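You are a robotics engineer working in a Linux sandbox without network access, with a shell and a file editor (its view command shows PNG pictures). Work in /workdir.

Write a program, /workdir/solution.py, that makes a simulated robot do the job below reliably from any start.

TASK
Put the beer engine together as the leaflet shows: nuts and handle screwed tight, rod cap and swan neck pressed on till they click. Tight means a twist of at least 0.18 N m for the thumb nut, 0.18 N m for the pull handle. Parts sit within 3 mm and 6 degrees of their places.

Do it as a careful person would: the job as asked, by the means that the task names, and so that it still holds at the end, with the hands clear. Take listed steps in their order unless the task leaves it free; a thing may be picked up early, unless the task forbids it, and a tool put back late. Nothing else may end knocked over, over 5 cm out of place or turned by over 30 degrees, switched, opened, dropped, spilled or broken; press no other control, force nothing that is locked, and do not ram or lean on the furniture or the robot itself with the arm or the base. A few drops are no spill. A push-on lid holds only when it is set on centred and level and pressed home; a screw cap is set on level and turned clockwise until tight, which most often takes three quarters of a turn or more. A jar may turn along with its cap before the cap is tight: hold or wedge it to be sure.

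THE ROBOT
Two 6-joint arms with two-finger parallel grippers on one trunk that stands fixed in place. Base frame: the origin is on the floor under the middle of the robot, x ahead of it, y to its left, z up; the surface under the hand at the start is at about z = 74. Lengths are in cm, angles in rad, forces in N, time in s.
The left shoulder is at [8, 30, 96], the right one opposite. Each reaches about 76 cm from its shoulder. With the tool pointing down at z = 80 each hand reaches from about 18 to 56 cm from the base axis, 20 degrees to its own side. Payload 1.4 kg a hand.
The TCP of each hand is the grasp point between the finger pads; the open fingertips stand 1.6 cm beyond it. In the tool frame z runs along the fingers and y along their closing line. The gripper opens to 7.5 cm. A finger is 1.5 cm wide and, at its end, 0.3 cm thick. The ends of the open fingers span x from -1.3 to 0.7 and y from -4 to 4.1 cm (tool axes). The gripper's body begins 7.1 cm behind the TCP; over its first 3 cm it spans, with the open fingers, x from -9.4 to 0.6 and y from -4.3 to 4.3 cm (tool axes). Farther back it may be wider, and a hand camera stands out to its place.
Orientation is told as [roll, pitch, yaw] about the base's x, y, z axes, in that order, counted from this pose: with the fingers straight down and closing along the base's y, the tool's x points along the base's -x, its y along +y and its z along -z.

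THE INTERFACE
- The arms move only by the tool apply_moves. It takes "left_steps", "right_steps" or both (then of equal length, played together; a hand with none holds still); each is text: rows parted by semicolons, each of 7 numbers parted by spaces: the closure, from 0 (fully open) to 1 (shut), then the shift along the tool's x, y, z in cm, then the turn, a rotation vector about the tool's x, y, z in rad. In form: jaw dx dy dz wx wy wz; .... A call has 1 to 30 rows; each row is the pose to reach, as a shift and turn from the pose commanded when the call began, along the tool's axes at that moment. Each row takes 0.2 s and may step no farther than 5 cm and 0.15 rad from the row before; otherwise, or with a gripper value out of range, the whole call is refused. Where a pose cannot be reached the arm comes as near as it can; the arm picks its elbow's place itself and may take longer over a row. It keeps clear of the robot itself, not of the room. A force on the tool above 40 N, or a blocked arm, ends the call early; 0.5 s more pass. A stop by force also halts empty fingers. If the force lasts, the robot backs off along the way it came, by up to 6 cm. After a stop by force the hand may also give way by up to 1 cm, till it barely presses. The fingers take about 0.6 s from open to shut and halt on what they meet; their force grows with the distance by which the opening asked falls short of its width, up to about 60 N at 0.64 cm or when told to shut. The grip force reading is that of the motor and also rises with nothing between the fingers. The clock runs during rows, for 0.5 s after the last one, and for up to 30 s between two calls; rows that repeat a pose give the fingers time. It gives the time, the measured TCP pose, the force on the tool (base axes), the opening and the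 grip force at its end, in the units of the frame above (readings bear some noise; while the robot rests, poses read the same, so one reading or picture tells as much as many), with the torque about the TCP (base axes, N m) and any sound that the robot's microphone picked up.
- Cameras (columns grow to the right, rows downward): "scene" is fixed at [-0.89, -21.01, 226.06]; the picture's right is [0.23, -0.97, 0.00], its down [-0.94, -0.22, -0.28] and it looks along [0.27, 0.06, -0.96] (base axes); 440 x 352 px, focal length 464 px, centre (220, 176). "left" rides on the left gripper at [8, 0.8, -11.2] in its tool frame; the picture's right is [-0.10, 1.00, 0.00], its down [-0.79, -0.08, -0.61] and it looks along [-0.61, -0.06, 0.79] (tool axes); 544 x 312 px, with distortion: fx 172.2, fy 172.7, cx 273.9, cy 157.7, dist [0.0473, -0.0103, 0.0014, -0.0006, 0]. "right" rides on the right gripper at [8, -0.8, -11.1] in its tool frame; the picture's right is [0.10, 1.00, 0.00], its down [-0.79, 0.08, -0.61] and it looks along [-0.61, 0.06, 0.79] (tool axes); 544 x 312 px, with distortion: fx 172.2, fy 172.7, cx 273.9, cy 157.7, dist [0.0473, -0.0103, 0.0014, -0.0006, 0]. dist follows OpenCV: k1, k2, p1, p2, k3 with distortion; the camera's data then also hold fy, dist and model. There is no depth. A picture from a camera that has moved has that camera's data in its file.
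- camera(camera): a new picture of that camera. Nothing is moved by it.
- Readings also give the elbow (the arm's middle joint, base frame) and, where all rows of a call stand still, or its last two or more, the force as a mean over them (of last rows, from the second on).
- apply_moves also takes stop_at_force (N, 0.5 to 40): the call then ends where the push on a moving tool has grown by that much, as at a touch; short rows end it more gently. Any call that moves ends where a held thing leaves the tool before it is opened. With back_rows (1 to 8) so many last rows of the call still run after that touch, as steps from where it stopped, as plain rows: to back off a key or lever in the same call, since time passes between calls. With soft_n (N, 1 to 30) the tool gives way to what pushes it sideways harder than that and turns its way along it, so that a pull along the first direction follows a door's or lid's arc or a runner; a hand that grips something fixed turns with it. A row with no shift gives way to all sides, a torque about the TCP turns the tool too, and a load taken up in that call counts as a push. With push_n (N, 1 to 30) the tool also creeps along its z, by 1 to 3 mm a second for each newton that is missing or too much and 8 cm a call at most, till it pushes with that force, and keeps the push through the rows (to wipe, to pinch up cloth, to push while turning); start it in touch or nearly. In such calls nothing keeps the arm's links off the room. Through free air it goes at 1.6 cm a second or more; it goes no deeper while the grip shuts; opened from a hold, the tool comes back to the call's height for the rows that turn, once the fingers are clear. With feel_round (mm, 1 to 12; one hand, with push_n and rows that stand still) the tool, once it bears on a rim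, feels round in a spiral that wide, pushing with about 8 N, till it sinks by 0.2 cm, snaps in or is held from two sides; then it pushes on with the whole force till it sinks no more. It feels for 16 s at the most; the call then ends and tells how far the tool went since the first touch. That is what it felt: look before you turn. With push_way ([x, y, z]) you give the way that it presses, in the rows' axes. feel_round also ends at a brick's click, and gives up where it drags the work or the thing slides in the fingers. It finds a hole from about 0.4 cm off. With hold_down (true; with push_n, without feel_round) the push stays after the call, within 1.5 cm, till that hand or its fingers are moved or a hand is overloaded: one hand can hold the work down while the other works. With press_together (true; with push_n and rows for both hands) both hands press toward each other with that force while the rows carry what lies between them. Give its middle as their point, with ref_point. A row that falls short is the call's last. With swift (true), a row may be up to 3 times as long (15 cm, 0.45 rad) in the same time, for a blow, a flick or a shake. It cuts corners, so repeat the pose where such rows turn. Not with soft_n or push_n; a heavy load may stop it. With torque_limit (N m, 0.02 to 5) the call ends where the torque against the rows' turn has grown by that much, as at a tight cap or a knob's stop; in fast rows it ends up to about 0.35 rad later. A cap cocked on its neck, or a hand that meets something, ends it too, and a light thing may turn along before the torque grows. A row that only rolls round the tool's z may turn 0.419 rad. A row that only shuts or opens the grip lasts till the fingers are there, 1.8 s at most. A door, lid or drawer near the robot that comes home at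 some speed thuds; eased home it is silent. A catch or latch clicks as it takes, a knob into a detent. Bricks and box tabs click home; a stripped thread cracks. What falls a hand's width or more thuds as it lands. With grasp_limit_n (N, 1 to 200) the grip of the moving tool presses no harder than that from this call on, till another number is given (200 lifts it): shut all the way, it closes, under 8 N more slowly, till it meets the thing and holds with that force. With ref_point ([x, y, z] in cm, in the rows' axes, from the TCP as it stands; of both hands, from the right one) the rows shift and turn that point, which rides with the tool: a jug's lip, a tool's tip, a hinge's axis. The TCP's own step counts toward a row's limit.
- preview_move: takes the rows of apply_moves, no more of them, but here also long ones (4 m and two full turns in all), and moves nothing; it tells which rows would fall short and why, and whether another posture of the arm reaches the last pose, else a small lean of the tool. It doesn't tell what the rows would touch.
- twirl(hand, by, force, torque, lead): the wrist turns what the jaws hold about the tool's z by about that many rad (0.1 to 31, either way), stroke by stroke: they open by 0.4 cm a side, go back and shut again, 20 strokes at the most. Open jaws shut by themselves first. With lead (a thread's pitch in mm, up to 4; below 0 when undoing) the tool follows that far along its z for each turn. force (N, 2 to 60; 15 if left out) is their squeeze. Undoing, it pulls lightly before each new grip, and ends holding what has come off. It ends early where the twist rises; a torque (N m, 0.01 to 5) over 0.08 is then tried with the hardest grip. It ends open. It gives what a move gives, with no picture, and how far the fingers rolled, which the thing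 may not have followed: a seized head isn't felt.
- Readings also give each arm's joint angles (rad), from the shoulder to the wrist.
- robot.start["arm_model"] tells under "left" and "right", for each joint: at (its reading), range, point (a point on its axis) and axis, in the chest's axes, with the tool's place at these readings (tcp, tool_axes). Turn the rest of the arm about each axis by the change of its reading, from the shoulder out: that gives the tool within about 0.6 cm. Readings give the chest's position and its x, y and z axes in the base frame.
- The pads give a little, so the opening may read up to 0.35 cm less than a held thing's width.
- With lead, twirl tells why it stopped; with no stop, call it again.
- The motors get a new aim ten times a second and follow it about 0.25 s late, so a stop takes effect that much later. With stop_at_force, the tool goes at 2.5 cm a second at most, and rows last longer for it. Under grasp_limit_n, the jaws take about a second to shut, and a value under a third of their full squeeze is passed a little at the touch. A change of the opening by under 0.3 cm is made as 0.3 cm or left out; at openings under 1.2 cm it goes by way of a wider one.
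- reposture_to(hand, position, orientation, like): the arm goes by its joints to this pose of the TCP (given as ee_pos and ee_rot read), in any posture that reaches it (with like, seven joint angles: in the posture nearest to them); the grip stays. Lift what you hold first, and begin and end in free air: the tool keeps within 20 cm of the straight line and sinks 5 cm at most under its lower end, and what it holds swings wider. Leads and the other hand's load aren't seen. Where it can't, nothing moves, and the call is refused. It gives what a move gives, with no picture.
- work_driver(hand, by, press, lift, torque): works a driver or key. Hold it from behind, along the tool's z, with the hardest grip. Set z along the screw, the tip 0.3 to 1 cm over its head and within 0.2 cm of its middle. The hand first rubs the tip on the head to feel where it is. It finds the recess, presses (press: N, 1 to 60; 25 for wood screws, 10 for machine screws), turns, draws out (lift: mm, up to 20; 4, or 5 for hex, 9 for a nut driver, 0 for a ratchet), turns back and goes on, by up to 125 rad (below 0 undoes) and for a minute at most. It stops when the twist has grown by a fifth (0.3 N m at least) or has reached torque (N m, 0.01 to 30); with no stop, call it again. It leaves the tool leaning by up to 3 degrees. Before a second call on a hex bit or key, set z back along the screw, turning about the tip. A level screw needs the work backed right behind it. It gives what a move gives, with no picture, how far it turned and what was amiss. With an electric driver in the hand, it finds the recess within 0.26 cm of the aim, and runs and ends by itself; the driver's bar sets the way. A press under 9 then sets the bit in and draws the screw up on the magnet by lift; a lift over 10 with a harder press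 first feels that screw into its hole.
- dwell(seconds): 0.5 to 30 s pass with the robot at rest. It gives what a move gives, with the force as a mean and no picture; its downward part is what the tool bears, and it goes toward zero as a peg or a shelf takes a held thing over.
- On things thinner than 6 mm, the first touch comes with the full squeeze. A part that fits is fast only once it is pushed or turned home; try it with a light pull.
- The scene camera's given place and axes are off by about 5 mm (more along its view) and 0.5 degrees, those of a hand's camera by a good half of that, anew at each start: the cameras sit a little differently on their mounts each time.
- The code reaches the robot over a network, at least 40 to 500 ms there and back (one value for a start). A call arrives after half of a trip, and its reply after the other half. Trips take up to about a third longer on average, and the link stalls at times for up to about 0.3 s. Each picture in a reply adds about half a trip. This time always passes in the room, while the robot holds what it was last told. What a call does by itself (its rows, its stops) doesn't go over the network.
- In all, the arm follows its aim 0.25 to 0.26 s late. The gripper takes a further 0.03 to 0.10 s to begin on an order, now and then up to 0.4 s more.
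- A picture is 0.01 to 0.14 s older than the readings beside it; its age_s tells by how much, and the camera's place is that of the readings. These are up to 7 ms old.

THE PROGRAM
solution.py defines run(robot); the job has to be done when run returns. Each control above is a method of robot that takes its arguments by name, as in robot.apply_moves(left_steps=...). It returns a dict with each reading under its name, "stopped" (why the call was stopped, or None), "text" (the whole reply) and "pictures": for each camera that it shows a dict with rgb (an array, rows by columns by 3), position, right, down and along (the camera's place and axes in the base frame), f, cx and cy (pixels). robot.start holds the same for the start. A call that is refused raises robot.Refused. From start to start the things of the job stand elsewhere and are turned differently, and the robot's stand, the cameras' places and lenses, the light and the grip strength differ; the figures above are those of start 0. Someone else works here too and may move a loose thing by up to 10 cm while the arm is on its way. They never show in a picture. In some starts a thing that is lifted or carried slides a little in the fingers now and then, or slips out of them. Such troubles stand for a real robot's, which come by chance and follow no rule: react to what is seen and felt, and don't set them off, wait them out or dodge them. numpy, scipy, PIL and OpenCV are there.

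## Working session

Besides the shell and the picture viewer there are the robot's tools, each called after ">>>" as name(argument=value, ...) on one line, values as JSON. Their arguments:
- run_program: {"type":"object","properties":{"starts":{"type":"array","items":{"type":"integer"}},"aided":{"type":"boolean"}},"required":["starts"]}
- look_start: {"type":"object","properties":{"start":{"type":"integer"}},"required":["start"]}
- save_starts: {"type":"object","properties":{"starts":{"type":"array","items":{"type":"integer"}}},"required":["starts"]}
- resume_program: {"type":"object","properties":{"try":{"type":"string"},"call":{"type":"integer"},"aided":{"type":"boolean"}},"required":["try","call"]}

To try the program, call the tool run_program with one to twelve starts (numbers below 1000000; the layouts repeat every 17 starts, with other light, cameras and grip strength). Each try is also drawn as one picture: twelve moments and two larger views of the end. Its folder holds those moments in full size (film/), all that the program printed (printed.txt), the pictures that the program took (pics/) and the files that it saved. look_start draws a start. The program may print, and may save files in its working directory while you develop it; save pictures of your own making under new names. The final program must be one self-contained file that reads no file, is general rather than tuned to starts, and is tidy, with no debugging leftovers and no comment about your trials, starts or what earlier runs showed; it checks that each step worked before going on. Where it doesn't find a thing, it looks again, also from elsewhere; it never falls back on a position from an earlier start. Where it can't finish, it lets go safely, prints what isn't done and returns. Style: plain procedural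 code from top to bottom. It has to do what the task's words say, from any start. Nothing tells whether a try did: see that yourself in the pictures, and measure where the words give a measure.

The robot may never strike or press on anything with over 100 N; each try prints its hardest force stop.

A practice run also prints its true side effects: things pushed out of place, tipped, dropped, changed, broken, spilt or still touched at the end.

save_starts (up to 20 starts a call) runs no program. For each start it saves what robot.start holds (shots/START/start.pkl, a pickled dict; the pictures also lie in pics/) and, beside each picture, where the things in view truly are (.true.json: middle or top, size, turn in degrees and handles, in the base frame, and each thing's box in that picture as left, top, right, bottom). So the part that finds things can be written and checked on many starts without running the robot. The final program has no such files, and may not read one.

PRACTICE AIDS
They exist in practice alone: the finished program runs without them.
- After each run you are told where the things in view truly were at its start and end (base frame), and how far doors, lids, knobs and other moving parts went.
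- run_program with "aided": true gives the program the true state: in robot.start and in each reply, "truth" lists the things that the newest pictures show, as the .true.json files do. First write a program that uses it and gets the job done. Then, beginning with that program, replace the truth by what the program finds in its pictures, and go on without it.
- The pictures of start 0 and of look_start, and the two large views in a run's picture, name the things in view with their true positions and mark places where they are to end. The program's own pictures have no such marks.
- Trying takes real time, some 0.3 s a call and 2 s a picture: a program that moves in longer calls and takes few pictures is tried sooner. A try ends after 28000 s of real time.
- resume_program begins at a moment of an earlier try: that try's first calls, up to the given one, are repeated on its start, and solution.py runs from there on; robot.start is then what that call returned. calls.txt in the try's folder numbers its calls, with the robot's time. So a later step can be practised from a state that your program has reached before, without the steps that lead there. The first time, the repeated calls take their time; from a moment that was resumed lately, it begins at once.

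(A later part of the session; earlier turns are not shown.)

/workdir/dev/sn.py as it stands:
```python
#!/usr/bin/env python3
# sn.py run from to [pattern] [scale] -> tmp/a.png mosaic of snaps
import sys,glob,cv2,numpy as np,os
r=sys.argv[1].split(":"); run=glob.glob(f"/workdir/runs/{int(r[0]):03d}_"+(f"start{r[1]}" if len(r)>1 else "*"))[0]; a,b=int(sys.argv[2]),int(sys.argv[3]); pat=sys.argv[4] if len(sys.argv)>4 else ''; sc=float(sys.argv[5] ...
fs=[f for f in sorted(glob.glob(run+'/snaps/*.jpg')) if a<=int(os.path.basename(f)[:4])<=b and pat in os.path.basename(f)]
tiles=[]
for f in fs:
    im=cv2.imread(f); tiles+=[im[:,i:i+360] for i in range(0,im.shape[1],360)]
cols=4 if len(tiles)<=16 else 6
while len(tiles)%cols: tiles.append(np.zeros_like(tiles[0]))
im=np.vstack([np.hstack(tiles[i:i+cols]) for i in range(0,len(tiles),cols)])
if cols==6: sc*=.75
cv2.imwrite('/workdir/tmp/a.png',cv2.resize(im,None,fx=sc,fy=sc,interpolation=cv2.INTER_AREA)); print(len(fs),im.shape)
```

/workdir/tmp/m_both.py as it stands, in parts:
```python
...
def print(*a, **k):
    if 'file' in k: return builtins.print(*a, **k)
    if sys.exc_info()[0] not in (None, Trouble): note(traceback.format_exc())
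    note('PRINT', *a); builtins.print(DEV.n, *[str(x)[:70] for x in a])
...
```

```bash
cd /workdir && python3 dev/lg.py 56:101 115 260 | cut -c1-150 | grep -v "^Type" | head -42; python3 dev/lg.py 56:96 110 345 | cut -c1-150 | grep -v "^Type" | head -50
```

```text
== 056_start101
118  . l 1 {'grasp_limit_n': 6} at [-64.1 -9.06 3.01] F [0 1 1] w 1.04 grip 23.9 
119  . l 1 {'grasp_limit_n': 25} at [-64.1 -9.06 3.] F [-1 0 1] w 1.04 grip 23.7 
121 load .35 [54] e-t [-.19 .01 -.06] tt 124 z [75.1, 79.6]
125 load .28 [53] e-t [-.1 -.17 .22] tt 172 z [78.6, 81.8]
127 INHAND inlet poppet [.05 .02 .43] [-.2 3.3 .3]
127 m [.13 .32 4.83] z[3.2 1.8] yaw30.2 sc [.37 .35 .52 .19] e-t [.17 -.45 -.04] tt 172 z [78.6, 81.8] 
130 m [.12 -.03 3.69] z[.6 -.] yaw30.3 sc [.4 .35 .54 .35] e-t [.18 -.48 -.08] tt 175 z [77.6, 80.6] 
136 m [.1 .04 3.54] z[-.3 -.1] yaw29.7 sc [.41 .42 .54 .27] e-t [.24 -.44 -.03] tt 176 z [77.4, 80.4] 
139 m [.1 .15 4.] z[-.4 .2] yaw29.7 sc [.45 .47 .54 .22] e-t [.17 -.34 -.08] tt 176 z [77.9, 80.9] 
142 m [-.08 .03 3.65] z[-. -.] yaw30.0 sc [.43 .46 .54 .32] e-t [.24 -.47 -.12] tt 176 z [77.6, 80.6] 
148 m [.09 .09 3.57] z[-.2 -.3] yaw30.0 sc [.43 .35 .54 .24] e-t [.2 -.44 -.] tt 174 z [77.4, 80.5] 
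151 m [-.11 -.02 3.67] z[.1 -.] yaw30.2 sc [.43 .34 .55 .29] e-t [.19 -.44 -.1] tt 175 z [77.6, 80.6] 
154 m [-.04 -.2 3.98] z[. -.1] yaw30.2 sc [.45 .3 .55 .2] e-t [.21 -.41 -.1] tt 175 z [77.9, 80.9] 
161 m [.09 .1 3.58] z[-.1 -.4] yaw30.5 sc [.45 .3 .54 .24] e-t [.2 -.43 .] tt 173 z [77.4, 80.5] 
164 m [.23 .28 3.84] z[.1 .2] yaw30.5 sc [.42 .25 .54 .24] e-t [.3 -.37 -.03] tt 172 z [77.6, 80.7] 
167 m [.1 -.01 3.67] z[.3 .2] yaw30.2 sc [.43 .36 .54 .32] e-t [.21 -.36 -.01] tt 172 z [77.5, 80.6] 
174 m [-.01 . 3.47] z[12.9 7.8] yaw30.1 sc [.48 .36 .54 .29] e-t [.29 -.54 -.15] tt 162 z [77.1, 80.7] 
175  . l 10 at [-2.04 .03 8.63] F [-7 5 3] w 1.04  the force on the tool passed its limit at 52 N 
175 PRINT inlet poppet: the left arm  the force on the tool passed its limit at 52 N 
178 load .35 [77] e-t [.37 -.61 -.11] tt 173 z [81.5, 84.6]
178 PRINT inlet poppet: the inlet poppet sits badly in the hand
180 load .35 [77] e-t [.13 -.3 .2] tt 173 z [81.5, 84.6]
195 PLAN inlet poppet right score .04 final False width 1.12 tilt 40 az -80 G [-.82 . -.82]
210 load .30 [23] e-t [.14 -.11 -.07] tt 126 z [75.2, 79.8]
216 PLAN inlet poppet right score .47 final True width 1.28 tilt 65 az -0 G [-1.08 . 2.95]
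228 load .38 [55] e-t [.04 -.91 -.09] tt 90 z [76.1, 79.4]
231 load .28 [32] e-t [.19 -.47 .19] tt 1 z [79.1, 81.9]
233 INHAND inlet poppet [.1 -. .04] [. .2 -.]
233 m [-.13 .43 5.13] z[-.1 .5] yaw90.5 sc [.48 .29 .42 .44] e-t [.24 -.41 -.04] tt 1 z [79.1, 81.9] 
236 m [-.07 .46 3.99] z[.1 .2] yaw90.5 sc [.53 .33 .41 .39] e-t [.27 -.47 -.08] tt 1 z [78.0, 80.7] 
239 m [.13 .03 3.7] z[-.3 -.1] yaw90.3 sc [.53 .29 .4 .41] e-t [.23 -.46 -.08] tt 1 z [77.7, 80.5] 
242 m [.1 -.1 3.8] z[-.3 -.2] yaw90.4 sc [.53 .32 .4 .32] e-t [.2 -.44 .02] tt 1 z [77.8, 80.5] 
247 m [-.01 .03 2.45] z[.1 .3] yaw89.8 sc [.55 .25 .41 .33] e-t [.25 -.43 -.22] tt 1 z [76.6, 79.3] 
253 m [.12 .13 2.43] z[.2 -.4] yaw90.1 sc [.53 .19 .41 .36] e-t [.32 -.56 -.15] tt 0 z [76.6, 79.3] 
253 SEATED inlet poppet -.07 [.12 .13 2.43] z[.2 -.4] yaw90.1
258 CHECK inlet poppet [.01 .02 2.45] z[.2 -.1] yaw0.0 sc [.46 .24] e-t [.22 -.45 -.12] tt 0 z [76.6, 79.3]
258 STEP 2 pump cylinder (450, 134)
258 PLAN pump cylinder right score 1.07 final True width 5.44 tilt 70 az 10 G [-.73 . 6.85]
== 056_start96
115 m [.12 -.2 3.55] z[1.7 -6.9] yaw44.6 sc [.5 .54 .42 .39] e-t [.13 -.17 -.2] tt 7 z [77.3, 78.7] 
115 SEATED sealing ring .03 [.12 -.2 3.55] z[1.7 -6.9] yaw44.6
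120 CHECK sealing ring [-.02 . 2.07] z[-.4 -.] yaw-.0 sc [.38 .51] e-t [.06 -.11 -.08] tt 0 z [76.2, 76.7]
122 CHECK sealing ring [-.06 -.02 2.12] z[-.9 -.7] yaw-.0 sc [.39 .58] e-t [.04 -.07 -.03] tt 0 z [76.2, 76.7]
122 STEP 1 inlet poppet (323, 112)
122 PLAN inlet poppet left score .59 final True width 1.28 tilt 60 az -65 G [-1.05 . 3.04]
130  . l 1 {'grasp_limit_n': 6} at [-52.16 -10.05 2.86] F [0 -1 0] w 1.04 grip 21.4 
131  . l 1 {'grasp_limit_n': 25} at [-52.17 -10.05 2.86] F [0 1 0] w 1.04 grip 28.6 
133 load .45 [49] e-t [-.13 .46 -.16] tt 124 z [75.2, 79.9]
137 load .45 [50] e-t [-.06 .34 .11] tt 177 z [78.7, 81.7]
139 INHAND inlet poppet [-.12 . .21] [-.1 -. .2]
139 m [.33 -.18 4.77] z[1. .] yaw25.3 sc [.43 .43 .56 .34] e-t [.06 -.09 -.1] tt 177 z [78.7, 81.7] 
142 m [.06 -.02 3.85] z[.1 -.1] yaw25.3 sc [.44 .42 .57 .34] e-t [.13 -.1 -.13] tt 177 z [77.8, 80.7] 
149 m [.02 .08 3.55] z[-1.1 -.3] yaw24.7 sc [.48 .38 .56 .3] e-t [.12 -.13 -.12] tt 178 z [77.6, 80.4] 
152 m [-.12 .11 4.04] z[-.5 -.1] yaw24.8 sc [.45 .42 .57 .38] e-t [.15 -.11 -.13] tt 178 z [78.0, 80.9] 
159 m [.02 .08 3.55] z[-1.1 -.2] yaw24.5 sc [.47 .41 .56 .31] e-t [.12 -.13 -.12] tt 178 z [77.6, 80.4] 
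162 m [-.11 .12 4.03] z[-.4 -.3] yaw25.2 sc [.44 .42 .57 .36] e-t [.15 -.11 -.04] tt 178 z [78.0, 80.9] 
165 m [-.12 -.28 3.75] z[.3 .1] yaw25.2 sc [.47 .4 .58 .3] e-t [.17 -.13 -.12] tt 177 z [77.7, 80.6] 
171 m [.01 .1 3.56] z[-.5 -.5] yaw25.0 sc [.43 .4 .56 .3] e-t [.13 -.13 -.12] tt 178 z [77.5, 80.4] 
174 m [.08 .14 3.93] z[.1 -.] yaw24.9 sc [.44 .45 .57 .35] e-t [.08 -.12 -.04] tt 177 z [77.9, 80.8] 
180 m [.05 .12 3.61] z[-.4 .2] yaw24.6 sc [.45 .33 .56 .35] e-t [.17 -.08 -.07] tt 175 z [77.4, 80.5] 
183 m [-.27 -.13 3.8] z[-. .2] yaw25.0 sc [.47 .38 .58 .34] e-t [.11 -.17 .03] tt 174 z [77.6, 80.7] 
189 m [.04 .12 3.6] z[-.5 -.9] yaw24.9 sc [.46 .35 .58 .32] e-t [.14 -.06 -.07] tt 175 z [77.4, 80.5] 
192 m [.04 -.15 3.84] z[.4 -.] yaw25.1 sc [.47 .42 .58 .34] e-t [.09 -.09 -.04] tt 174 z [77.6, 80.7] 
195 m [.2 -.05 3.83] z[.1 -.3] yaw25.1 sc [.47 .39 .57 .32] e-t [.08 -.14 -.05] tt 174 z [77.6, 80.7] 
201 m [.18 .14 3.74] z[-.5 -.2] yaw25.1 sc [.45 .37 .56 .3] e-t [.08 -.1 -.04] tt 175 z [77.6, 80.6] 
204 m [.17 .12 3.84] z[-.1 .2] yaw24.8 sc [.44 .43 .57 .32] e-t [.17 -.11 -.04] tt 174 z [77.7, 80.7] 
207 m [-.1 .1 3.86] z[.1 .5] yaw24.9 sc [.45 .42 .57 .37] e-t [.15 -.14 -.02] tt 174 z [77.7, 80.8] 
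214 m [.06 .12 3.6] z[-.9 .1] yaw24.4 sc [.48 .34 .56 .33] e-t [.16 -.08 -.07] tt 175 z [77.5, 80.5] 
217 m [-.27 -.11 3.89] z[-.1 -.4] yaw24.8 sc [.47 .39 .58 .34] e-t [.12 -.16 -.09] tt 175 z [77.7, 80.8] 
220 m [-.2 -.23 3.81] z[-.1 -.] yaw25.1 sc [.47 .38 .58 .33] e-t [.11 -.13 -.07] tt 174 z [77.6, 80.7] 
227 m [.04 .11 3.61] z[-.4 -1.3] yaw25.4 sc [.47 .36 .57 .34] e-t [.13 -.06 -.07] tt 175 z [77.4, 80.5] 
230 m [.1 .13 3.9] z[.1 -.1] yaw25.5 sc [.45 .4 .57 .34] e-t [.07 -.14 -.08] tt 174 z [77.7, 80.8] 
233 m [.24 .12 3.92] z[.1 -.2] yaw25.2 sc [.46 .4 .57 .31] e-t [.16 -.08 -.05] tt 174 z [77.8, 80.8] 
240 m [.23 .16 3.78] z[-.1 .2] yaw24.8 sc [.44 .38 .55 .32] e-t [.11 -.17 .01] tt 174 z [77.6, 80.7] 
243 m [-.04 -.06 3.76] z[-.1 -.1] yaw24.6 sc [.49 .32 .58 .29] e-t [.08 -.1 -.02] tt 174 z [77.6, 80.7] 
246 m [-.2 -.13 3.79] z[-. .3] yaw24.7 sc [.49 .36 .58 .34] e-t [.12 -.13 .02] tt 174 z [77.6, 80.7] 
253 m [.03 .11 3.6] z[-.7 -.6] yaw24.6 sc [.48 .35 .58 .3] e-t [.14 -.05 -.08] tt 175 z [77.4, 80.5] 
256 m [-.14 -.07 3.83] z[-.1 .1] yaw25.1 sc [.45 .37 .58 .33] e-t [.08 -.1 -.05] tt 174 z [77.6, 80.7] 
259 m [.06 -.25 3.87] z[-.1 -.2] yaw25.0 sc [.47 .37 .57 .31] e-t [.09 -.1 -.01] tt 174 z [77.7, 80.8] 
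266 m [.27 -.02 3.83] z[-.9 -.5] yaw24.9 sc [.49 .39 .57 .33] e-t [.11 -.09 -.05] tt 175 z [77.7, 80.7] 
269 m [.33 .2 4.] z[-.3 .1] yaw24.9 sc [.44 .39 .57 .34] e-t [.15 -.06 .02] tt 174 z [77.8, 80.9] 
272 m [.01 .08 3.66] z[.2 .6] yaw25.0 sc [.46 .34 .58 .34] e-t [.13 -.16 -.02] tt 174 z [77.4, 80.6] 
279 m [.09 .12 3.62] z[-.6 .8] yaw24.2 sc [.49 .36 .56 .26] e-t [.08 -.11 -.05] tt 173 z [77.4, 80.5] 
282 m [-.25 -.16 3.87] z[.1 -.1] yaw24.6 sc [.49 .39 .57 .32] e-t [.08 -.09 -.01] tt 173 z [77.6, 80.8] 
289 m [-.12 .03 3.77] z[-.2 -.8] yaw24.8 sc [.51 .33 .57 .29] e-t [.05 -.12 -.01] tt 174 z [77.5, 80.7] 
292 m [.18 .21 3.92] z[. -.2] yaw25.1 sc [.48 .35 .58 .3] e-t [.15 -.11 -.06] tt 174 z [77.7, 80.8] 
295 m [.11 -.09 3.78] z[.3 .] yaw25.2 sc [.49 .31 .58 .28] e-t [.05 -.16 .] tt 173 z [77.6, 80.7] 
295 PRINT inlet poppet: the inlet poppet has turned in the hand
```

```bash
cd /workdir; for r in runs/05[2-6]_*; do grep -h "FOUND inlet" $r/log.txt | sed -E "s/.*tilt ([0-9]+) yaw.*merit ([0-9.]+) sure (\w).*true tilt ([0-9]+).*/${r##*start}:\1\/\4 \2\3/" | tr '\n' ';'; done; echo; python3 dev/lg.py 56:96 295 400 | cut -c1-150 | grep -v "^Type\| m \[" | head -20;  python3 dev/lg.py 56:101 100 118 | cut -c1-150; python3 dev/sn.py 56:96 122 140
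```

```text
18:0/0 0.39T;22:0/0 0.23T;23:0/0 0.39T;25:0/0 0.42T;30:0/0 0.37T;34:0/0 0.55T;36:0/0 0.45T;37:0/0 0.40T;41:0/0 0.38T;44:0/0 0.41T;45:124/124 0.31T;48:0/0 0.34T;35:0/0 0.44T;38:0/0 0.56T;39:0/0 0.40T;40:0/0 0.49T;42:0/0 0.56T;43:0/0 0.26T;46:0/0 0.44T;47:0/0 0.36T;49:0/0 0.55T;50:0/0 0.30T;51:0/0 0.59T;53:0/0 0.42T;43:0/0 0.47T;54:0/0 0.47T;55:0/0 0.33T;56:0/0 0.39T;57:0/0 0.47T;59:0/0 0.32T;60:0/0 0.59T;61:0/0 0.45T;62:124/124 0.29T;65:0/0 0.32T;66:0/0 0.52T;67:0/0 0.45T;69:0/0 0.50T;71:0/0 0.47T;72:0/0 0.54T;73:0/0 0.43T;74:0/0 0.49T;76:0/0 0.32T;77:0/0 0.44T;78:0/0 0.45T;81:0/0 0.24T;82:0/0 0.47T;83:0/0 0.54T;84:0/0 0.37T;100:0/0 0.50T;101:54/125 0.24T;85:0/0 0.32T;87:0/0 0.46T;88:0/0 0.37T;90:0/0 0.39T;92:0/0 0.51T;93:0/0 0.35T;94:0/0 0.41T;96:54/124 0.33T;97:0/0 0.36T;99:0/0 0.37T;
== 056_start96
295 PRINT inlet poppet: the inlet poppet has turned in the hand
298 load .32 [51] e-t [.12 -.13 .04] tt 173 z [79.0, 82.2]
312 PLAN inlet poppet left score .05 final False width 1.12 tilt 40 az -80 G [-.82 . -.82]
323 load .32 [18] e-t [-.25 .05 -.23] tt 124 z [75.2, 80.0]
329 PLAN inlet poppet right score .49 final True width 1.28 tilt 65 az -0 G [-1.08 . 2.95]
341 load .38 [61] e-t [-.82 -.52 .13] tt 90 z [76.0, 79.4]
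344 load .30 [30] e-t [-.02 -. .06] tt 1 z [78.8, 81.6]
346 INHAND inlet poppet [-.09 -.03 .01] [.3 -. -.3]
360 SEATED inlet poppet -.01 [-. .1 2.49] z[-.2 -.4] yaw89.3
365 CHECK inlet poppet [-.02 . 2.46] z[.1 .] yaw-.0 sc [.35 .34] e-t [.05 -.11 -.11] tt 0 z [76.6, 79.3]
365 STEP 2 pump cylinder (491, 145)
365 PLAN pump cylinder left score 1.04 final True width 5.44 tilt 60 az -25 G [-1.05 . 6.49]
376 load .21 [68] e-t [-.19 .48 -.04] tt 0 z [76.4, 83.9]
380 load .37 [42] e-t [-.07 -.07 .17] tt 2 z [78.6, 86.3]
382 INHAND pump cylinder [-.12 -.01 .22] [. .4 .1]
== 056_start101
103 m [.02 -.1 3.5] z[-.4 -7.5] yaw54.4 sc [.51 .52 .41 .34] e-t [.3 -.6 -.15] tt 8 z [77.2, 78.6] 
103 SEATED sealing ring -.02 [.02 -.1 3.5] z[-.4 -7.5] yaw54.4
108 CHECK sealing ring [.01 -.02 2.1] z[-.4 -.2] yaw-.0 sc [.4 .63] e-t [.22 -.48 -.05] tt 0 z [76.2, 76.7]
110 CHECK sealing ring [.01 -.02 2.1] z[-.4 -.2] yaw-.0 sc [.42 .64] e-t [.22 -.48 -.05] tt 0 z [76.2, 76.7]
110 STEP 1 inlet poppet (314, 108)
110 PLAN inlet poppet left score .20 final True width 1.28 tilt 60 az -60 G [-1.05 . 3.29]
118  . l 1 {'grasp_limit_n': 6} at [-64.1 -9.06 3.01] F [0 1 1] w 1.04 grip 23.9 
TypeError: _seat() got an unexpected keyword argument 'rise'
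7 (1080, 1440, 3)
```

View /workdir/tmp/a.png

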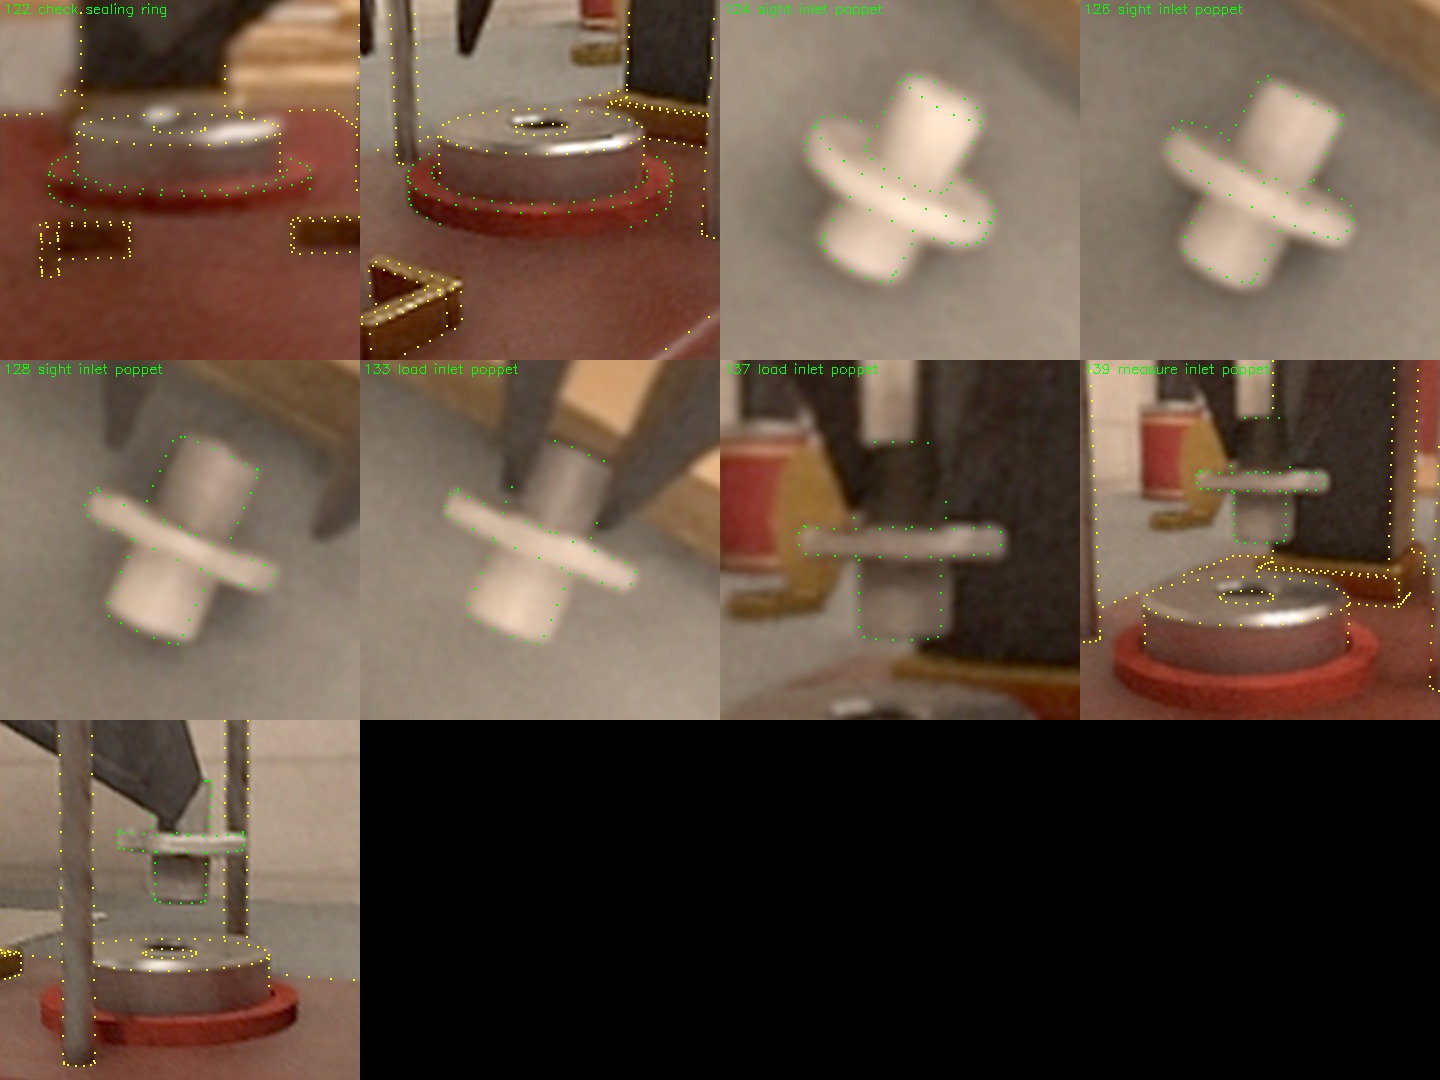

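```bash
cd /workdir && python3 - <<'E'
import glob,re,collections
import numpy as np
out=collections.defaultdict(list)
for r in sorted(glob.glob('runs/0[45]*_*')):
    try: L=open(r+'/log.txt').read().split('\n')
    except: continue
    plan=None
    for i,l in enumerate(L):
        m=re.search(r'PLAN (.*?) (left|right) .*width ([\d.]+)',l)
        if m: plan=m
        if plan and plan[1]=='inlet poppet' and "'grasp_limit_n': 6}" in l:
            w=float(re.search(r' w ([\d.]+)',l)[1]); w2=float(re.search(r' w ([\d.]+)',L[i+1])[1]); g=re.search(r'grip ([\d.]+)',L[i+1])
            out[plan[3]].append(f"{w2:.2f}")
for k,v in out.items(): print(k,' '.join(sorted(v)))
E
grep -h "FOUND inlet" runs/056_start101/log.txt | cut -c1-200; grep -h "inlet poppet" runs/056_start101/log.txt | head -3 | cut -c1-200; cat src/70_plan.py
```

```text
1.28 1.04 1.04 1.15 1.16 1.16 1.16 1.17 1.17 1.17 1.17 1.17 1.18 1.18 1.18 1.18 1.18 1.18 1.18 1.18 1.18 1.18 1.18 1.19 1.19 1.19 1.19 1.19 1.19 1.19 1.19 1.20 1.20 1.20 1.20 1.20 1.20 1.20 1.20 1.22 1.22
1.12 1.03 1.04 1.05 1.06
[58 139s 644r] FOUND inlet poppet [53.5 49.8 75.1] tilt 54 yaw -83 merit 0.24 sure True err [-0.2 -0.2 -0.2] true tilt 125 yaw -16.0
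[51 93s 532r] rank 22 inlet poppet [54.5 43.8 75.3] tilt 0 yaw 148 merit 0.50 sure False err [ 0.2  0.  -0. ] true tilt 0 yaw 41.0 [0.41 0.5  0.33 0.32 0.31 0.31]
[58 139s 643r] rank 3 inlet poppet [53.5 49.8 75.1] tilt 54 yaw -83 merit 0.24 sure False err [-0.2 -0.2 -0.2] true tilt 125 yaw -16.0 [0.24 0.22 0.17 0.17 0.14 0.13 0.02]
[58 139s 644r] FOUND inlet poppet [53.5 49.8 75.1] tilt 54 yaw -83 merit 0.24 sure True err [-0.2 -0.2 -0.2] true tilt 125 yaw -16.0


# ---------------------------------------------------------------- planning moves

ROOM = shape([], unseen=box(-40, 160, -160, 160, TABLE - 40, TABLE, WOOD) + box(-30, 17.2, -46, 46, TABLE, 90.5, BLACK)
             + box(-30, 9.2, -17.2, 17.2, 88, 140, BLACK))


def scenery(*without):
    """The (shape, pose) pairs of everything on the table but the given things and what the hands hold."""
    skipped = [id(thing) for thing in without + tuple(arm.load for arm in world.arms)]
    return [(BASE, world.engine)] + [(thing.shape, thing.T) for thing in world.things if id(thing) not in skipped]


def keep_out(arm, T=None):
    """The room round an arm that the robot does not let the other arm enter."""
    body = gather(arm_body(arm, T))
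    body.size += 2.2
    return [(body, np.eye(4))]


def obstacles(*without, arm=None):
    """What a move has to keep clear of; with an arm given, the other arm counts too."""
    return gather([(ROOM, np.eye(4))] + scenery(*without) + (keep_out(other(arm)) if arm else []))


def part_balls(body):
    """Balls, as x, y, z and radius, that cover a part."""
    thin = body.flanks[body.flanks[:, 6] < 1]
    rims = np.vstack([outline(body, eye)[0] for eye in 1e3 * np.eye(3)[:2]])
    rims = rims[np.unique(np.round(rims / 0.9), axis=0, return_index=True)[1]]
    return np.vstack([np.column_stack([rims, np.full(len(rims), 0.1)]), thin[::3][:, [0, 1, 2, 6]]])


def clearance(arm, q, width, body, load=None, most=2.5):
    """How far the arm stays from the solids at each set of true joint angles."""
    tool = tool_at(arm, q)
    least = gaps(body, carry(tool, jaw_balls(arm, width)), arm.balls[:, 3], most)
    least = np.minimum(least, gaps(body, *limb_balls(arm, q), most))
    if load:
        balls = part_balls(load.shape)
        least = np.minimum(least, gaps(body, carry(tool @ load.in_hand, balls[:, :3]), balls[:, 3], most))
    return least


def ease(arm, T, width, body, wanted=0.6):
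    """From 0 to 1, how well the tool can stand at each of the poses."""
    q = angles(arm, T)
    free = slack(arm, q)
    good, out = np.flatnonzero(free > 0.02), np.zeros(len(T))
    if len(good):
        gap = clearance(arm, q[good], np.broadcast_to(width, len(T))[good], body, most=wanted)
        out[good] = np.sqrt(np.minimum(free[good] / 0.25, 1) * np.clip((gap - 0.08) / (wanted - 0.08), 0, 1))
    return out


def pace(A, B):
    """The way between poses, with turns counted as the distance that the hand's body goes."""
    way = untwist(inverse(A) @ B)
    return np.maximum(length(way[..., :3]), 25 * length(way[..., 3:]))


def way_points(arm, start, goal, extra):
    """Joint angles of the start, the goal, and poses that a way between them might pass, the extra ones near both ends."""
    poses, chance = [start, goal], np.random.default_rng(extra)
    for end in (start, goal):
        inward = unit((arm.home[:3, 3] - (20, 0, 0) - end[:3, 3]) * (1, 1, 0))
        poses += [pose(up * EZ + back * inward) @ end for up in (0, 4, 9, 16, 24) for back in (0, 6, 14) if up + back]
        poses += [end @ shift(z=-back) for back in (3, 7, 13)]
        poses += [pose(far * unit(chance.normal(0.6 * EZ + 0.4 * inward, 0.6))) @ end @ pose(axes=turn(chance.normal(0, far / 100, 3)))
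                  for far in np.geomspace(2, 16, extra)]
    ends = angles(arm, np.array([start, goal]))
    for middle in [*between(start, goal, chance.uniform(0, 1, 30)), *tool_at(arm, np.linspace(*ends, 15))]:
        place = middle[:3, 3] + chance.uniform((-18, -12, 2), (2, 12, 28))
        poses.append(pose(place, turn(chance.normal(0, 0.2, 3)) @ middle[:3, :3]))
    return angles(arm, np.array(poses + [arm.home]))


def route(arm, goal, width, efforts=3):
    """Tool poses, one for each row, along a way to the goal that keeps as clear as it can; None if there is none."""
    q = angles(arm, goal[None])
    if slack(arm, q)[0] >= 0 and clearance(arm, q, width, gather(keep_out(other(arm))))[0] >= 1:
        for extra, least, caution in ((0, 1, 0.2), (30, 1, 0.06), (70, 0.5, 0.05))[:efforts]:
            rows = clear_way(arm, way_points(arm, now(arm), goal, extra), width, least, caution)
            if rows is not None:
                return rows


def setting_out(T, start, goal):
    """Which poses on a way are so near its start that the jaws have to stay as they are."""
    return pace(T, start) < min(9, 0.6 * pace(start, goal))


def clear_way(arm, q, width, least, caution):
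    """The shortest clear way through the way points, as rows; None if none is found.

    The least gap is kept if the start and the goal allow, and it grows by the caution for each centimetre away from them.
    """
    body, q = obstacles(arm=arm), np.vstack([q[:2], q[2:][slack(arm, q[2:]) > 0.02]])
    ends = tool_at(arm, q[:2])

    def room(q):
        T = tool_at(arm, q)
        widths = np.select([setting_out(T, *ends), setting_out(T, *ends[::-1])], [arm.width, width], max(arm.width, width))
        return clearance(arm, q, widths, body, arm.load)

    def needed(T):
        away = [np.maximum(pace(T, end) - 3, 0) for end in ends]
        return np.min([np.minimum(min(gap[k], least) - 0.15 + caution * away[k], 2) for k in (0, 1)], 0)

    gap = room(q)
    q = q[gap >= needed(tool_at(arm, q))]
    poses = tool_at(arm, q)
    far = pace(np.repeat(poses, len(q), 0), np.tile(poses, (len(q), 1, 1))).reshape(len(q), -1)
    cost, legs = far + 6, {}
    while len(legs) < 900:
        total, before = dijkstra(cost, indices=1, return_predecessors=True)
        if np.isinf(total[0]):
            break
        chain = [0]
        while chain[-1] != 1:
            chain.append(before[chain[-1]])
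        for i, j in sorted(zip(chain, chain[1:]), key=lambda leg: min(leg) != np.argmin(gap[:2])):
            if (i, j) not in legs:
                passed = np.linspace(q[i], q[j], int(far[i, j] / 0.9) + 3)
                legs[i, j] = tool_at(arm, passed), room(passed)
                if np.any(legs[i, j][1] < needed(legs[i, j][0])):
                    cost[i, j] = cost[j, i] = np.inf
                    break
        else:
            return np.concatenate([paced(*legs[leg], arm.load) for leg in zip(chain, chain[1:])])


def paced(poses, gap, loaded):
    """Picks rows from closely spaced poses, the shorter the nearer they come to things."""
    step = np.clip(1.2 + 1.3 * gap[1:], 1.2, 3.2 if loaded else 4.4)
    time = np.r_[0, np.cumsum(pace(poses[:-1], poses[1:]) / step + 1e-6)]
    n = int(time[-1]) + 1
    return poses[np.unique(np.searchsorted(time, np.arange(1, n + 1) / n * time[-1] - 1e-9))]


def follow(arm, rows, width=None):
    """Runs along a route, setting the opening if given, and comes to rest; tells whether the tool got to its end."""
    rows, arm.lag = np.array([now(arm), *rows, rows[-1]]), np.zeros(6)
    changed = np.cumsum(~setting_out(rows[:-1], rows[0], rows[-1])) > 0
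    send(arm, rows[1:], jaws=None if width is None else np.where(changed, 1 - width / OPEN, arm.jaw))
    resync(arm)
    return pace(now(arm), rows[-1]) < 3


def travel(arm, goal, width=None):
    """Takes the tool to a pose by a way that keeps clear, and sets the opening of an empty hand."""
    for _ in range(3):
        rows = route(arm, goal, arm.width if width is None else width)
        if rows is not None and follow(arm, rows, width):
            return
        park(other(arm))
    raise Trouble(f"no clear way for the {arm.side} arm")


def park(arm):
    """Takes an arm out of the way, high at its own side; tells whether it is there."""
    goal = pose((26, 39 * SIDE[arm.side], 106), turn(0.4 * SIDE[arm.side] * EZ) @ turn(-0.45 * EY) @ DOWN)
    if pace(now(arm), goal) < 3:
        return True
    rows = route(arm, goal, arm.width)
    return rows is not None and follow(arm, rows)


# ---------------------------------------------------------------- planning grips

def narrow(score, check):
    """Lowers each positive score to what the check gives for its index."""
    alive = np.flatnonzero(score > 0)
    for first in range(0, len(alive), 2000):
        some = alive[first:first + 2000]
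        score[some] = np.minimum(score[some], check(some))


def stands(arm, part, places, G, widths, rise, wider, thin=1, step=None):
    """For each place of the part and each grip, how well the hand can hold it there and bring it there.

    Rise is the shift by which the part leaves its place, and the jaws open by wider to let go. For a step, the hand
    should see the seat, leave room for the other to watch, be free to turn a threaded part, and press with a short lever
    on its weak wrist. Gives the scores, the tool poses and the shifts by which the open hand backs off, each for the part's
    best spin.
    """
    spins = part.kind.spins[::thin] if len(part.kind.spins) > 2 else part.kind.spins
    grid = (len(places), len(G), len(spins))
    tools = (places[:, None, None] @ spins @ G[:, None]).reshape(-1, 4, 4)
    place, grip, _ = np.unravel_index(np.arange(len(tools)), grid)
    shut, wide, around = widths[grip], np.minimum(widths[grip] + wider, OPEN), obstacles(part)
    corners = [(0, 0, 1.4), (-9, 4, -7), (-9, -4, -7), arm.mount[:3, 3], (0, 0, -16)]
    score = 1.0 * (carry(tools, corners)[..., 2].min(1) > TABLE)
    narrow(score, lambda i: ease(arm, tools[i], wide[i], around))
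    score = np.minimum.accumulate([np.roll(score.reshape(grid), k, 2) for k in range(step.sweep if step else 1)]).mean(0).ravel()
    for share in np.linspace(1, 0, int(length(rise) / 1.5) + 1, endpoint=False):
        narrow(score, lambda i: ease(arm, pose(share * rise) @ tools[i], shut[i], around))

    def backing(i, way):
        backed = pose(way[i]) @ tools[i]
        local = carry(inverse(places[place[i]]) @ backed, jaw_balls(arm, wide[i]))
        return ease(arm, backed, wide[i], around) * (gaps(part.shape, local, arm.balls[:, 3], 0.2) > 0.12)

    backs = np.stack([-3.5 * tools[:, :3, 2], 3.5 * unit(EZ - 0.4 * tools[:, :3, 2])])
    ways = np.stack([score, 0.95 * score])
    for scores, back in zip(ways, backs):
        for share in (1, 0.25, 0.6):
            narrow(scores, lambda i: backing(i, share * back))
    roomy = 1.05 * ways.max(0)
    narrow(roomy, lambda i: roomy[i] * (0.95 + 0.05 * np.clip(slack(arm, angles(arm, tools[i])), 0, 1)))
    loose = [(thing.shape, thing.T) for thing in world.things if thing.kind and not thing.placed and thing is not part]
    if loose:
        narrow(roomy, lambda i: roomy[i] * (0.6 + 0.2 * clearance(arm, angles(arm, tools[i]), wide[i], gather(loose), most=2)))
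    if step:
        _, down, depth = (inverse(tools @ arm.mount) @ places[0])[:, :3, 3].T
        roomy /= np.maximum(np.arctan2(-down, depth) / 0.7, 1) ** 2
        roomy *= 1 - 0.8 * np.maximum(SIDE[arm.side] * tools[:, 1, 2], 0) ** 2
    if step and (step.pressed or step.tight) and rise[2] > 1:
        narrow(roomy, lambda i: roomy[i] / np.maximum(100 * length(wind_up(arm, angles(arm, tools[i]), EZ)), 0.6) ** 2)
    best = roomy.reshape(grid).argmax(2) + grid[2] * np.arange(grid[0] * grid[1]).reshape(grid[:2])
    return roomy[best], tools[best], backs[ways.argmax(0)[best], best]


def seat_stands(arm, part, step, G, widths):
    """Like stands, for each way in which the part may lean as it comes to its seat."""
    seats = world.engine @ step.seat @ step.leans
    score, tools, backs = (np.concatenate(column) for column in zip(*(
        stands(arm, part, seat[None], G, widths, (step.entries[0] + 1.5) * way_out(step), step.wider, 1, step)
        for seat in seats)))
    askew = length(untwist((step.leans[:, None] @ part.kind.spins).reshape(-1, 4, 4))[:, 3:]).reshape(len(seats), -1)
    return score * (1 - askew.min(1, keepdims=True) / (25 * DEG)), tools, backs


def way_out(step):
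    return (world.engine @ step.seat)[:3, 2]


def free_spots(part):
    """Places on the table, left, middle and right, with the most room for putting a part down."""
    body, spots = gather(scenery(part)), []
    for y in (24, 0, -24):
        grid = np.array([(x, y + dy, TABLE + 1.5) for x in range(31, 50, 2) for dy in range(-12, 13, 2)])
        room = gaps(body, grid[:, None], 0, 12) - length(part.kind.span[:2]) / 2
        best = np.argmax(np.minimum(room, 5) - 0.08 * length(grid[:, :2] - (39, y)))
        if room[best] > 1:
            spots.append((*grid[best, :2], TABLE))
    return spots


def table_places(part, rests):
    """The poses in which a part may be put down, and how steady each is."""
    kind, places, steady = part.kind, [], []
    for spot in free_spots(part):
        for number, rest in enumerate(rests):
            upright = len(kind.spins) > 2 and abs(rest[2, 2]) > 0.99
            for yaw in ROUND[::72 if upright else 4]:
                places.append(pose(spot) @ yaw @ pose(-(rest @ pose(kind.middle))[:3, 3] * (1, 1, 0)) @ rest)
                steady.append(0.5 if number else 1)
    if not places:
        raise Trouble(f"no room to put the {part.name} down")
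    return np.array(places), np.array(steady)[:, None]


def best_move(part, step, swivel):
    """The next move of a part toward its seat: straight there, or to a spot where it can be gripped anew.

    The hand comes to the part askew by the swivel, and the part turns into line as the jaws shut.
    """
    options, values = [], {}
    for arm in world.arms:
        G, widths, worth = grips(part.kind, arm)
        for failed in part.failures:
            worth = worth * (1 - 0.6 * (failed.arm is arm) * np.exp(-(pace(G, failed.G) / 6) ** 2))
        askew = inverse(part.T) @ turned(part.T @ G, pose((part.T @ G @ shift(z=0.7))[:, :3, 3]), swivel)
        take = [column[0] for column in stands(arm, part, part.T[None], askew, widths, part.lift, 1.4)]
        outward = pose(1.5 * unit((part.T - arm.home)[:3, 3] + 24 * EX) * (1, 1, 0))
        take[0] *= np.where(slack(arm, angles(arm, outward @ pose(part.lift) @ take[1])) > 0, 1, 0.4) * (1 - 1.5 * abs(swivel))
        score, tools, backs = seat_stands(arm, part, step, G, widths)
        values[arm.side] = take, (score * worth).max(0), worth
        score = score * worth * take[0]
        best = np.unravel_index(score.argmax(), score.shape)
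        options.append((score[best], arm, best[1], tools[best], backs[best], True))
    ideal = max(seated.max() for _, seated, _ in values.values())
    if max(option[0] for option in options) < 0.35 * ideal:
        options += detours(part, values)
    score, arm, grip, tool, back, final = max(options, key=lambda option: option[0])
    take, (G, widths, _) = values[arm.side][0], grips(part.kind, arm)
    return SimpleNamespace(arm=arm, width=widths[grip], take=take[1][grip], approach=take[2][grip], easy=take[0][grip] > 0.5,
                           place=tool @ inverse(G[grip]), G=G[grip], back=back, final=final, score=score)


def plan_move(part, step):
    """The best next move of a part. One that is hard to get at and lies loose may be taken askew."""
    moves = [best_move(part, step, 0)]
    for swivel in (0.15, 0.27, 0.38):
        if not any(move.easy for move in moves) and len(part.kind.spins) <= 2 and length(part.lift) < 2.6:
            moves += [best_move(part, step, swivel), best_move(part, step, -swivel)]
    move = max(moves, key=lambda move: move.score)
    if move.score <= 0:
        raise Trouble(f"no grip brings the {part.name} to its place")
    return move


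def detours(part, values):
    """For each arm, the best move to a spot on the table from where one or two more moves reach the seat."""
    (places, steady), tables = table_places(part, part.kind.rests), []
    for arm in world.arms:
        (take, seated, worth), (G, widths, _) = values[arm.side], grips(part.kind, arm)
        chosen = [np.argsort(-score)[:80] for score in (take[0] * worth, seated)]
        chosen += [np.random.default_rng(2).permutation(np.flatnonzero(fair))[:70] for fair in (worth > 0.5, seated > 0.1)]
        chosen = np.unique(np.concatenate(chosen))
        score, tools, backs = stands(arm, part, places, G[chosen], widths[chosen], 2.5 * EZ, 1.2, 3)
        tables.append((arm, chosen, score * steady, tools, backs))
    onward = np.max([(score * values[arm.side][1][chosen]).max(1) for arm, chosen, score, _, _ in tables], 0)
    further = [(score * (score * onward[:, None]).max(0) * values[arm.side][2][chosen]).max(1)
               for arm, chosen, score, _, _ in tables]
    onward, options = np.maximum(onward, 0.4 * np.max(further, 0)), []
    for arm, chosen, score, tools, backs in tables:
        take, _, worth = values[arm.side]
        total = 0.5 * score * onward[:, None] * np.sqrt(take[0] * worth)[chosen]
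        best = np.unravel_index(total.argmax(), total.shape)
        options.append((total[best], arm, chosen[best[1]], tools[best], backs[best], False))
    return options


# ---------------------------------------------------------------- planning looks

def viewpoints(arm, focus, ranges, heights, body, rolls=(0,)):
    """Tool poses that keep clear and show the focus beside the fingers, and the camera's places in them."""
    around, up, far, aside, below, roll = (a.ravel() for a in np.meshgrid(
        np.arange(-120, 121, 12) * DEG, np.array(heights) * DEG, ranges, np.array([-40, -20, 0, 20, 40]) * DEG,
        np.array([12, 28]) * DEG, np.array(rolls) * DEG))
    eyes = focus - far[:, None] * np.stack([np.cos(around) * np.cos(up), np.sin(around) * np.cos(up), -np.sin(up)], 1)
    tools = spin(EZ, around + aside) @ spin(EY, up - below - 53 * DEG) @ pose(axes=DOWN) @ spin(EZ, roll)
    tools[:, :3, 3] = eyes - tools[:, :3, :3] @ arm.mount[:3, 3]
    u, v, depth = carry(inverse(tools @ arm.mount), [focus])[:, 0].T
    q = angles(arm, tools)
    good = np.flatnonzero((np.abs(u) < 1.05 * depth) & (v > -0.65 * depth) & (v < -0.1 * depth) & (slack(arm, q) > 0.08))
    good = good[clearance(arm, q[good], OPEN, body, most=2.5) >= 2.4] if len(good) else good
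    return tools[good], eyes[good]


def opaque(placed):
    """The solids of (shape, pose) pairs that cannot be seen through."""
    body = gather(placed)
    return subset(body, body.colour != GLASS)


def cover(view, *without):
    """The solids that may hide things in a view."""
    loads = [(arm.load.shape, now(arm) @ arm.load.in_hand) for arm in world.arms
             if arm.load and not any(arm.load is thing for thing in without)]
    return opaque(view.hands + loads + scenery(*without)[any(thing is BASE for thing in without):])


def landmark(view, *without):
    """The base and the parts that sit firm on it, as the solids that may hide them in a view and as one shape."""
    parts = [thing for thing in world.things if thing.placed and thing.name in FIRM and not any(thing is w for w in without)]
    return cover(view, BASE, *parts), merge([(BASE, np.eye(4))] + [(p.shape, inverse(world.engine) @ p.T) for p in parts])


def in_picture(arm, tools, points):
    """For each tool pose, which of the points the hand's camera shows beside the fingers."""
    u, v, depth = np.moveaxis(carry(inverse(tools @ arm.mount), points), -1, 0)
    return (np.abs(u) < 1.4 * depth) & (v > -0.8 * depth) & (v < 0.05 * depth)


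def post_watcher(arm, part, places, worker_poses, second=False):
    """Takes an arm to where its camera sees the foot of a part, at each of its places, across the working hand's view.

    A second post shows the body of the part, across the view from where the arm now is.
    """
    worker = other(arm)
    working = [solid for tool in worker_poses for solid in keep_out(worker, tool)] + [(part.shape, T) for T in places]
    edges = part.shape.edges[:, :3]
    foot = edges[(edges[:, 2] < edges[:, 2].min() + 2.6) | (length(edges[:, :2]) > 5)]
    points = carry(places, np.outer(np.linspace(0.3, 1.1, 9), part.kind.middle) if second else foot[::len(foot) // 40 + 1])
    focus = points.mean((0, 1))
    tools, eyes = viewpoints(arm, focus, (15, 19, 24, 30, 37, 44, 52), (8, 20, 33, 48),
                             gather([(obstacles(part), np.eye(4))] + working))
    eyes, index = np.unique(eyes.round(3), axis=0, return_inverse=True)
    camera = now(arm) @ arm.mount if second else worker_poses[0] @ worker.mount
    across = np.cross(unit(focus - eyes), unit(focus - camera[:3, 3]))
    worth = across[:, 2] ** 4 if second else 0.1 + length(across) ** 2
    for spots, tool in zip(points, worker_poses):
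        hiding = opaque(scenery(part) + arm_body(worker, tool))
        worth *= np.array([0.1 + np.mean(first_hits(hiding, eye, spots).min(0) > 0.97) for eye in eyes]) ** 2
    worth = (worth / length(focus - eyes))[index.ravel()] * (1 - 0.002 * np.minimum(pace(tools, now(arm)), 100))
    worth *= in_picture(arm, tools, points.reshape(-1, 3)).mean(1) ** 2
    worth *= 0.05 + np.minimum(in_picture(arm, tools, carry(world.engine, BASE.edges[::20, :3])).mean(1), 0.6)
    for best in np.argsort(-worth)[:30:6]:
        rows = route(arm, tools[best], OPEN, 2)
        if rows is not None and follow(arm, rows, OPEN):
            return
    raise Trouble(f"no view of the {part.name} from the side")
```

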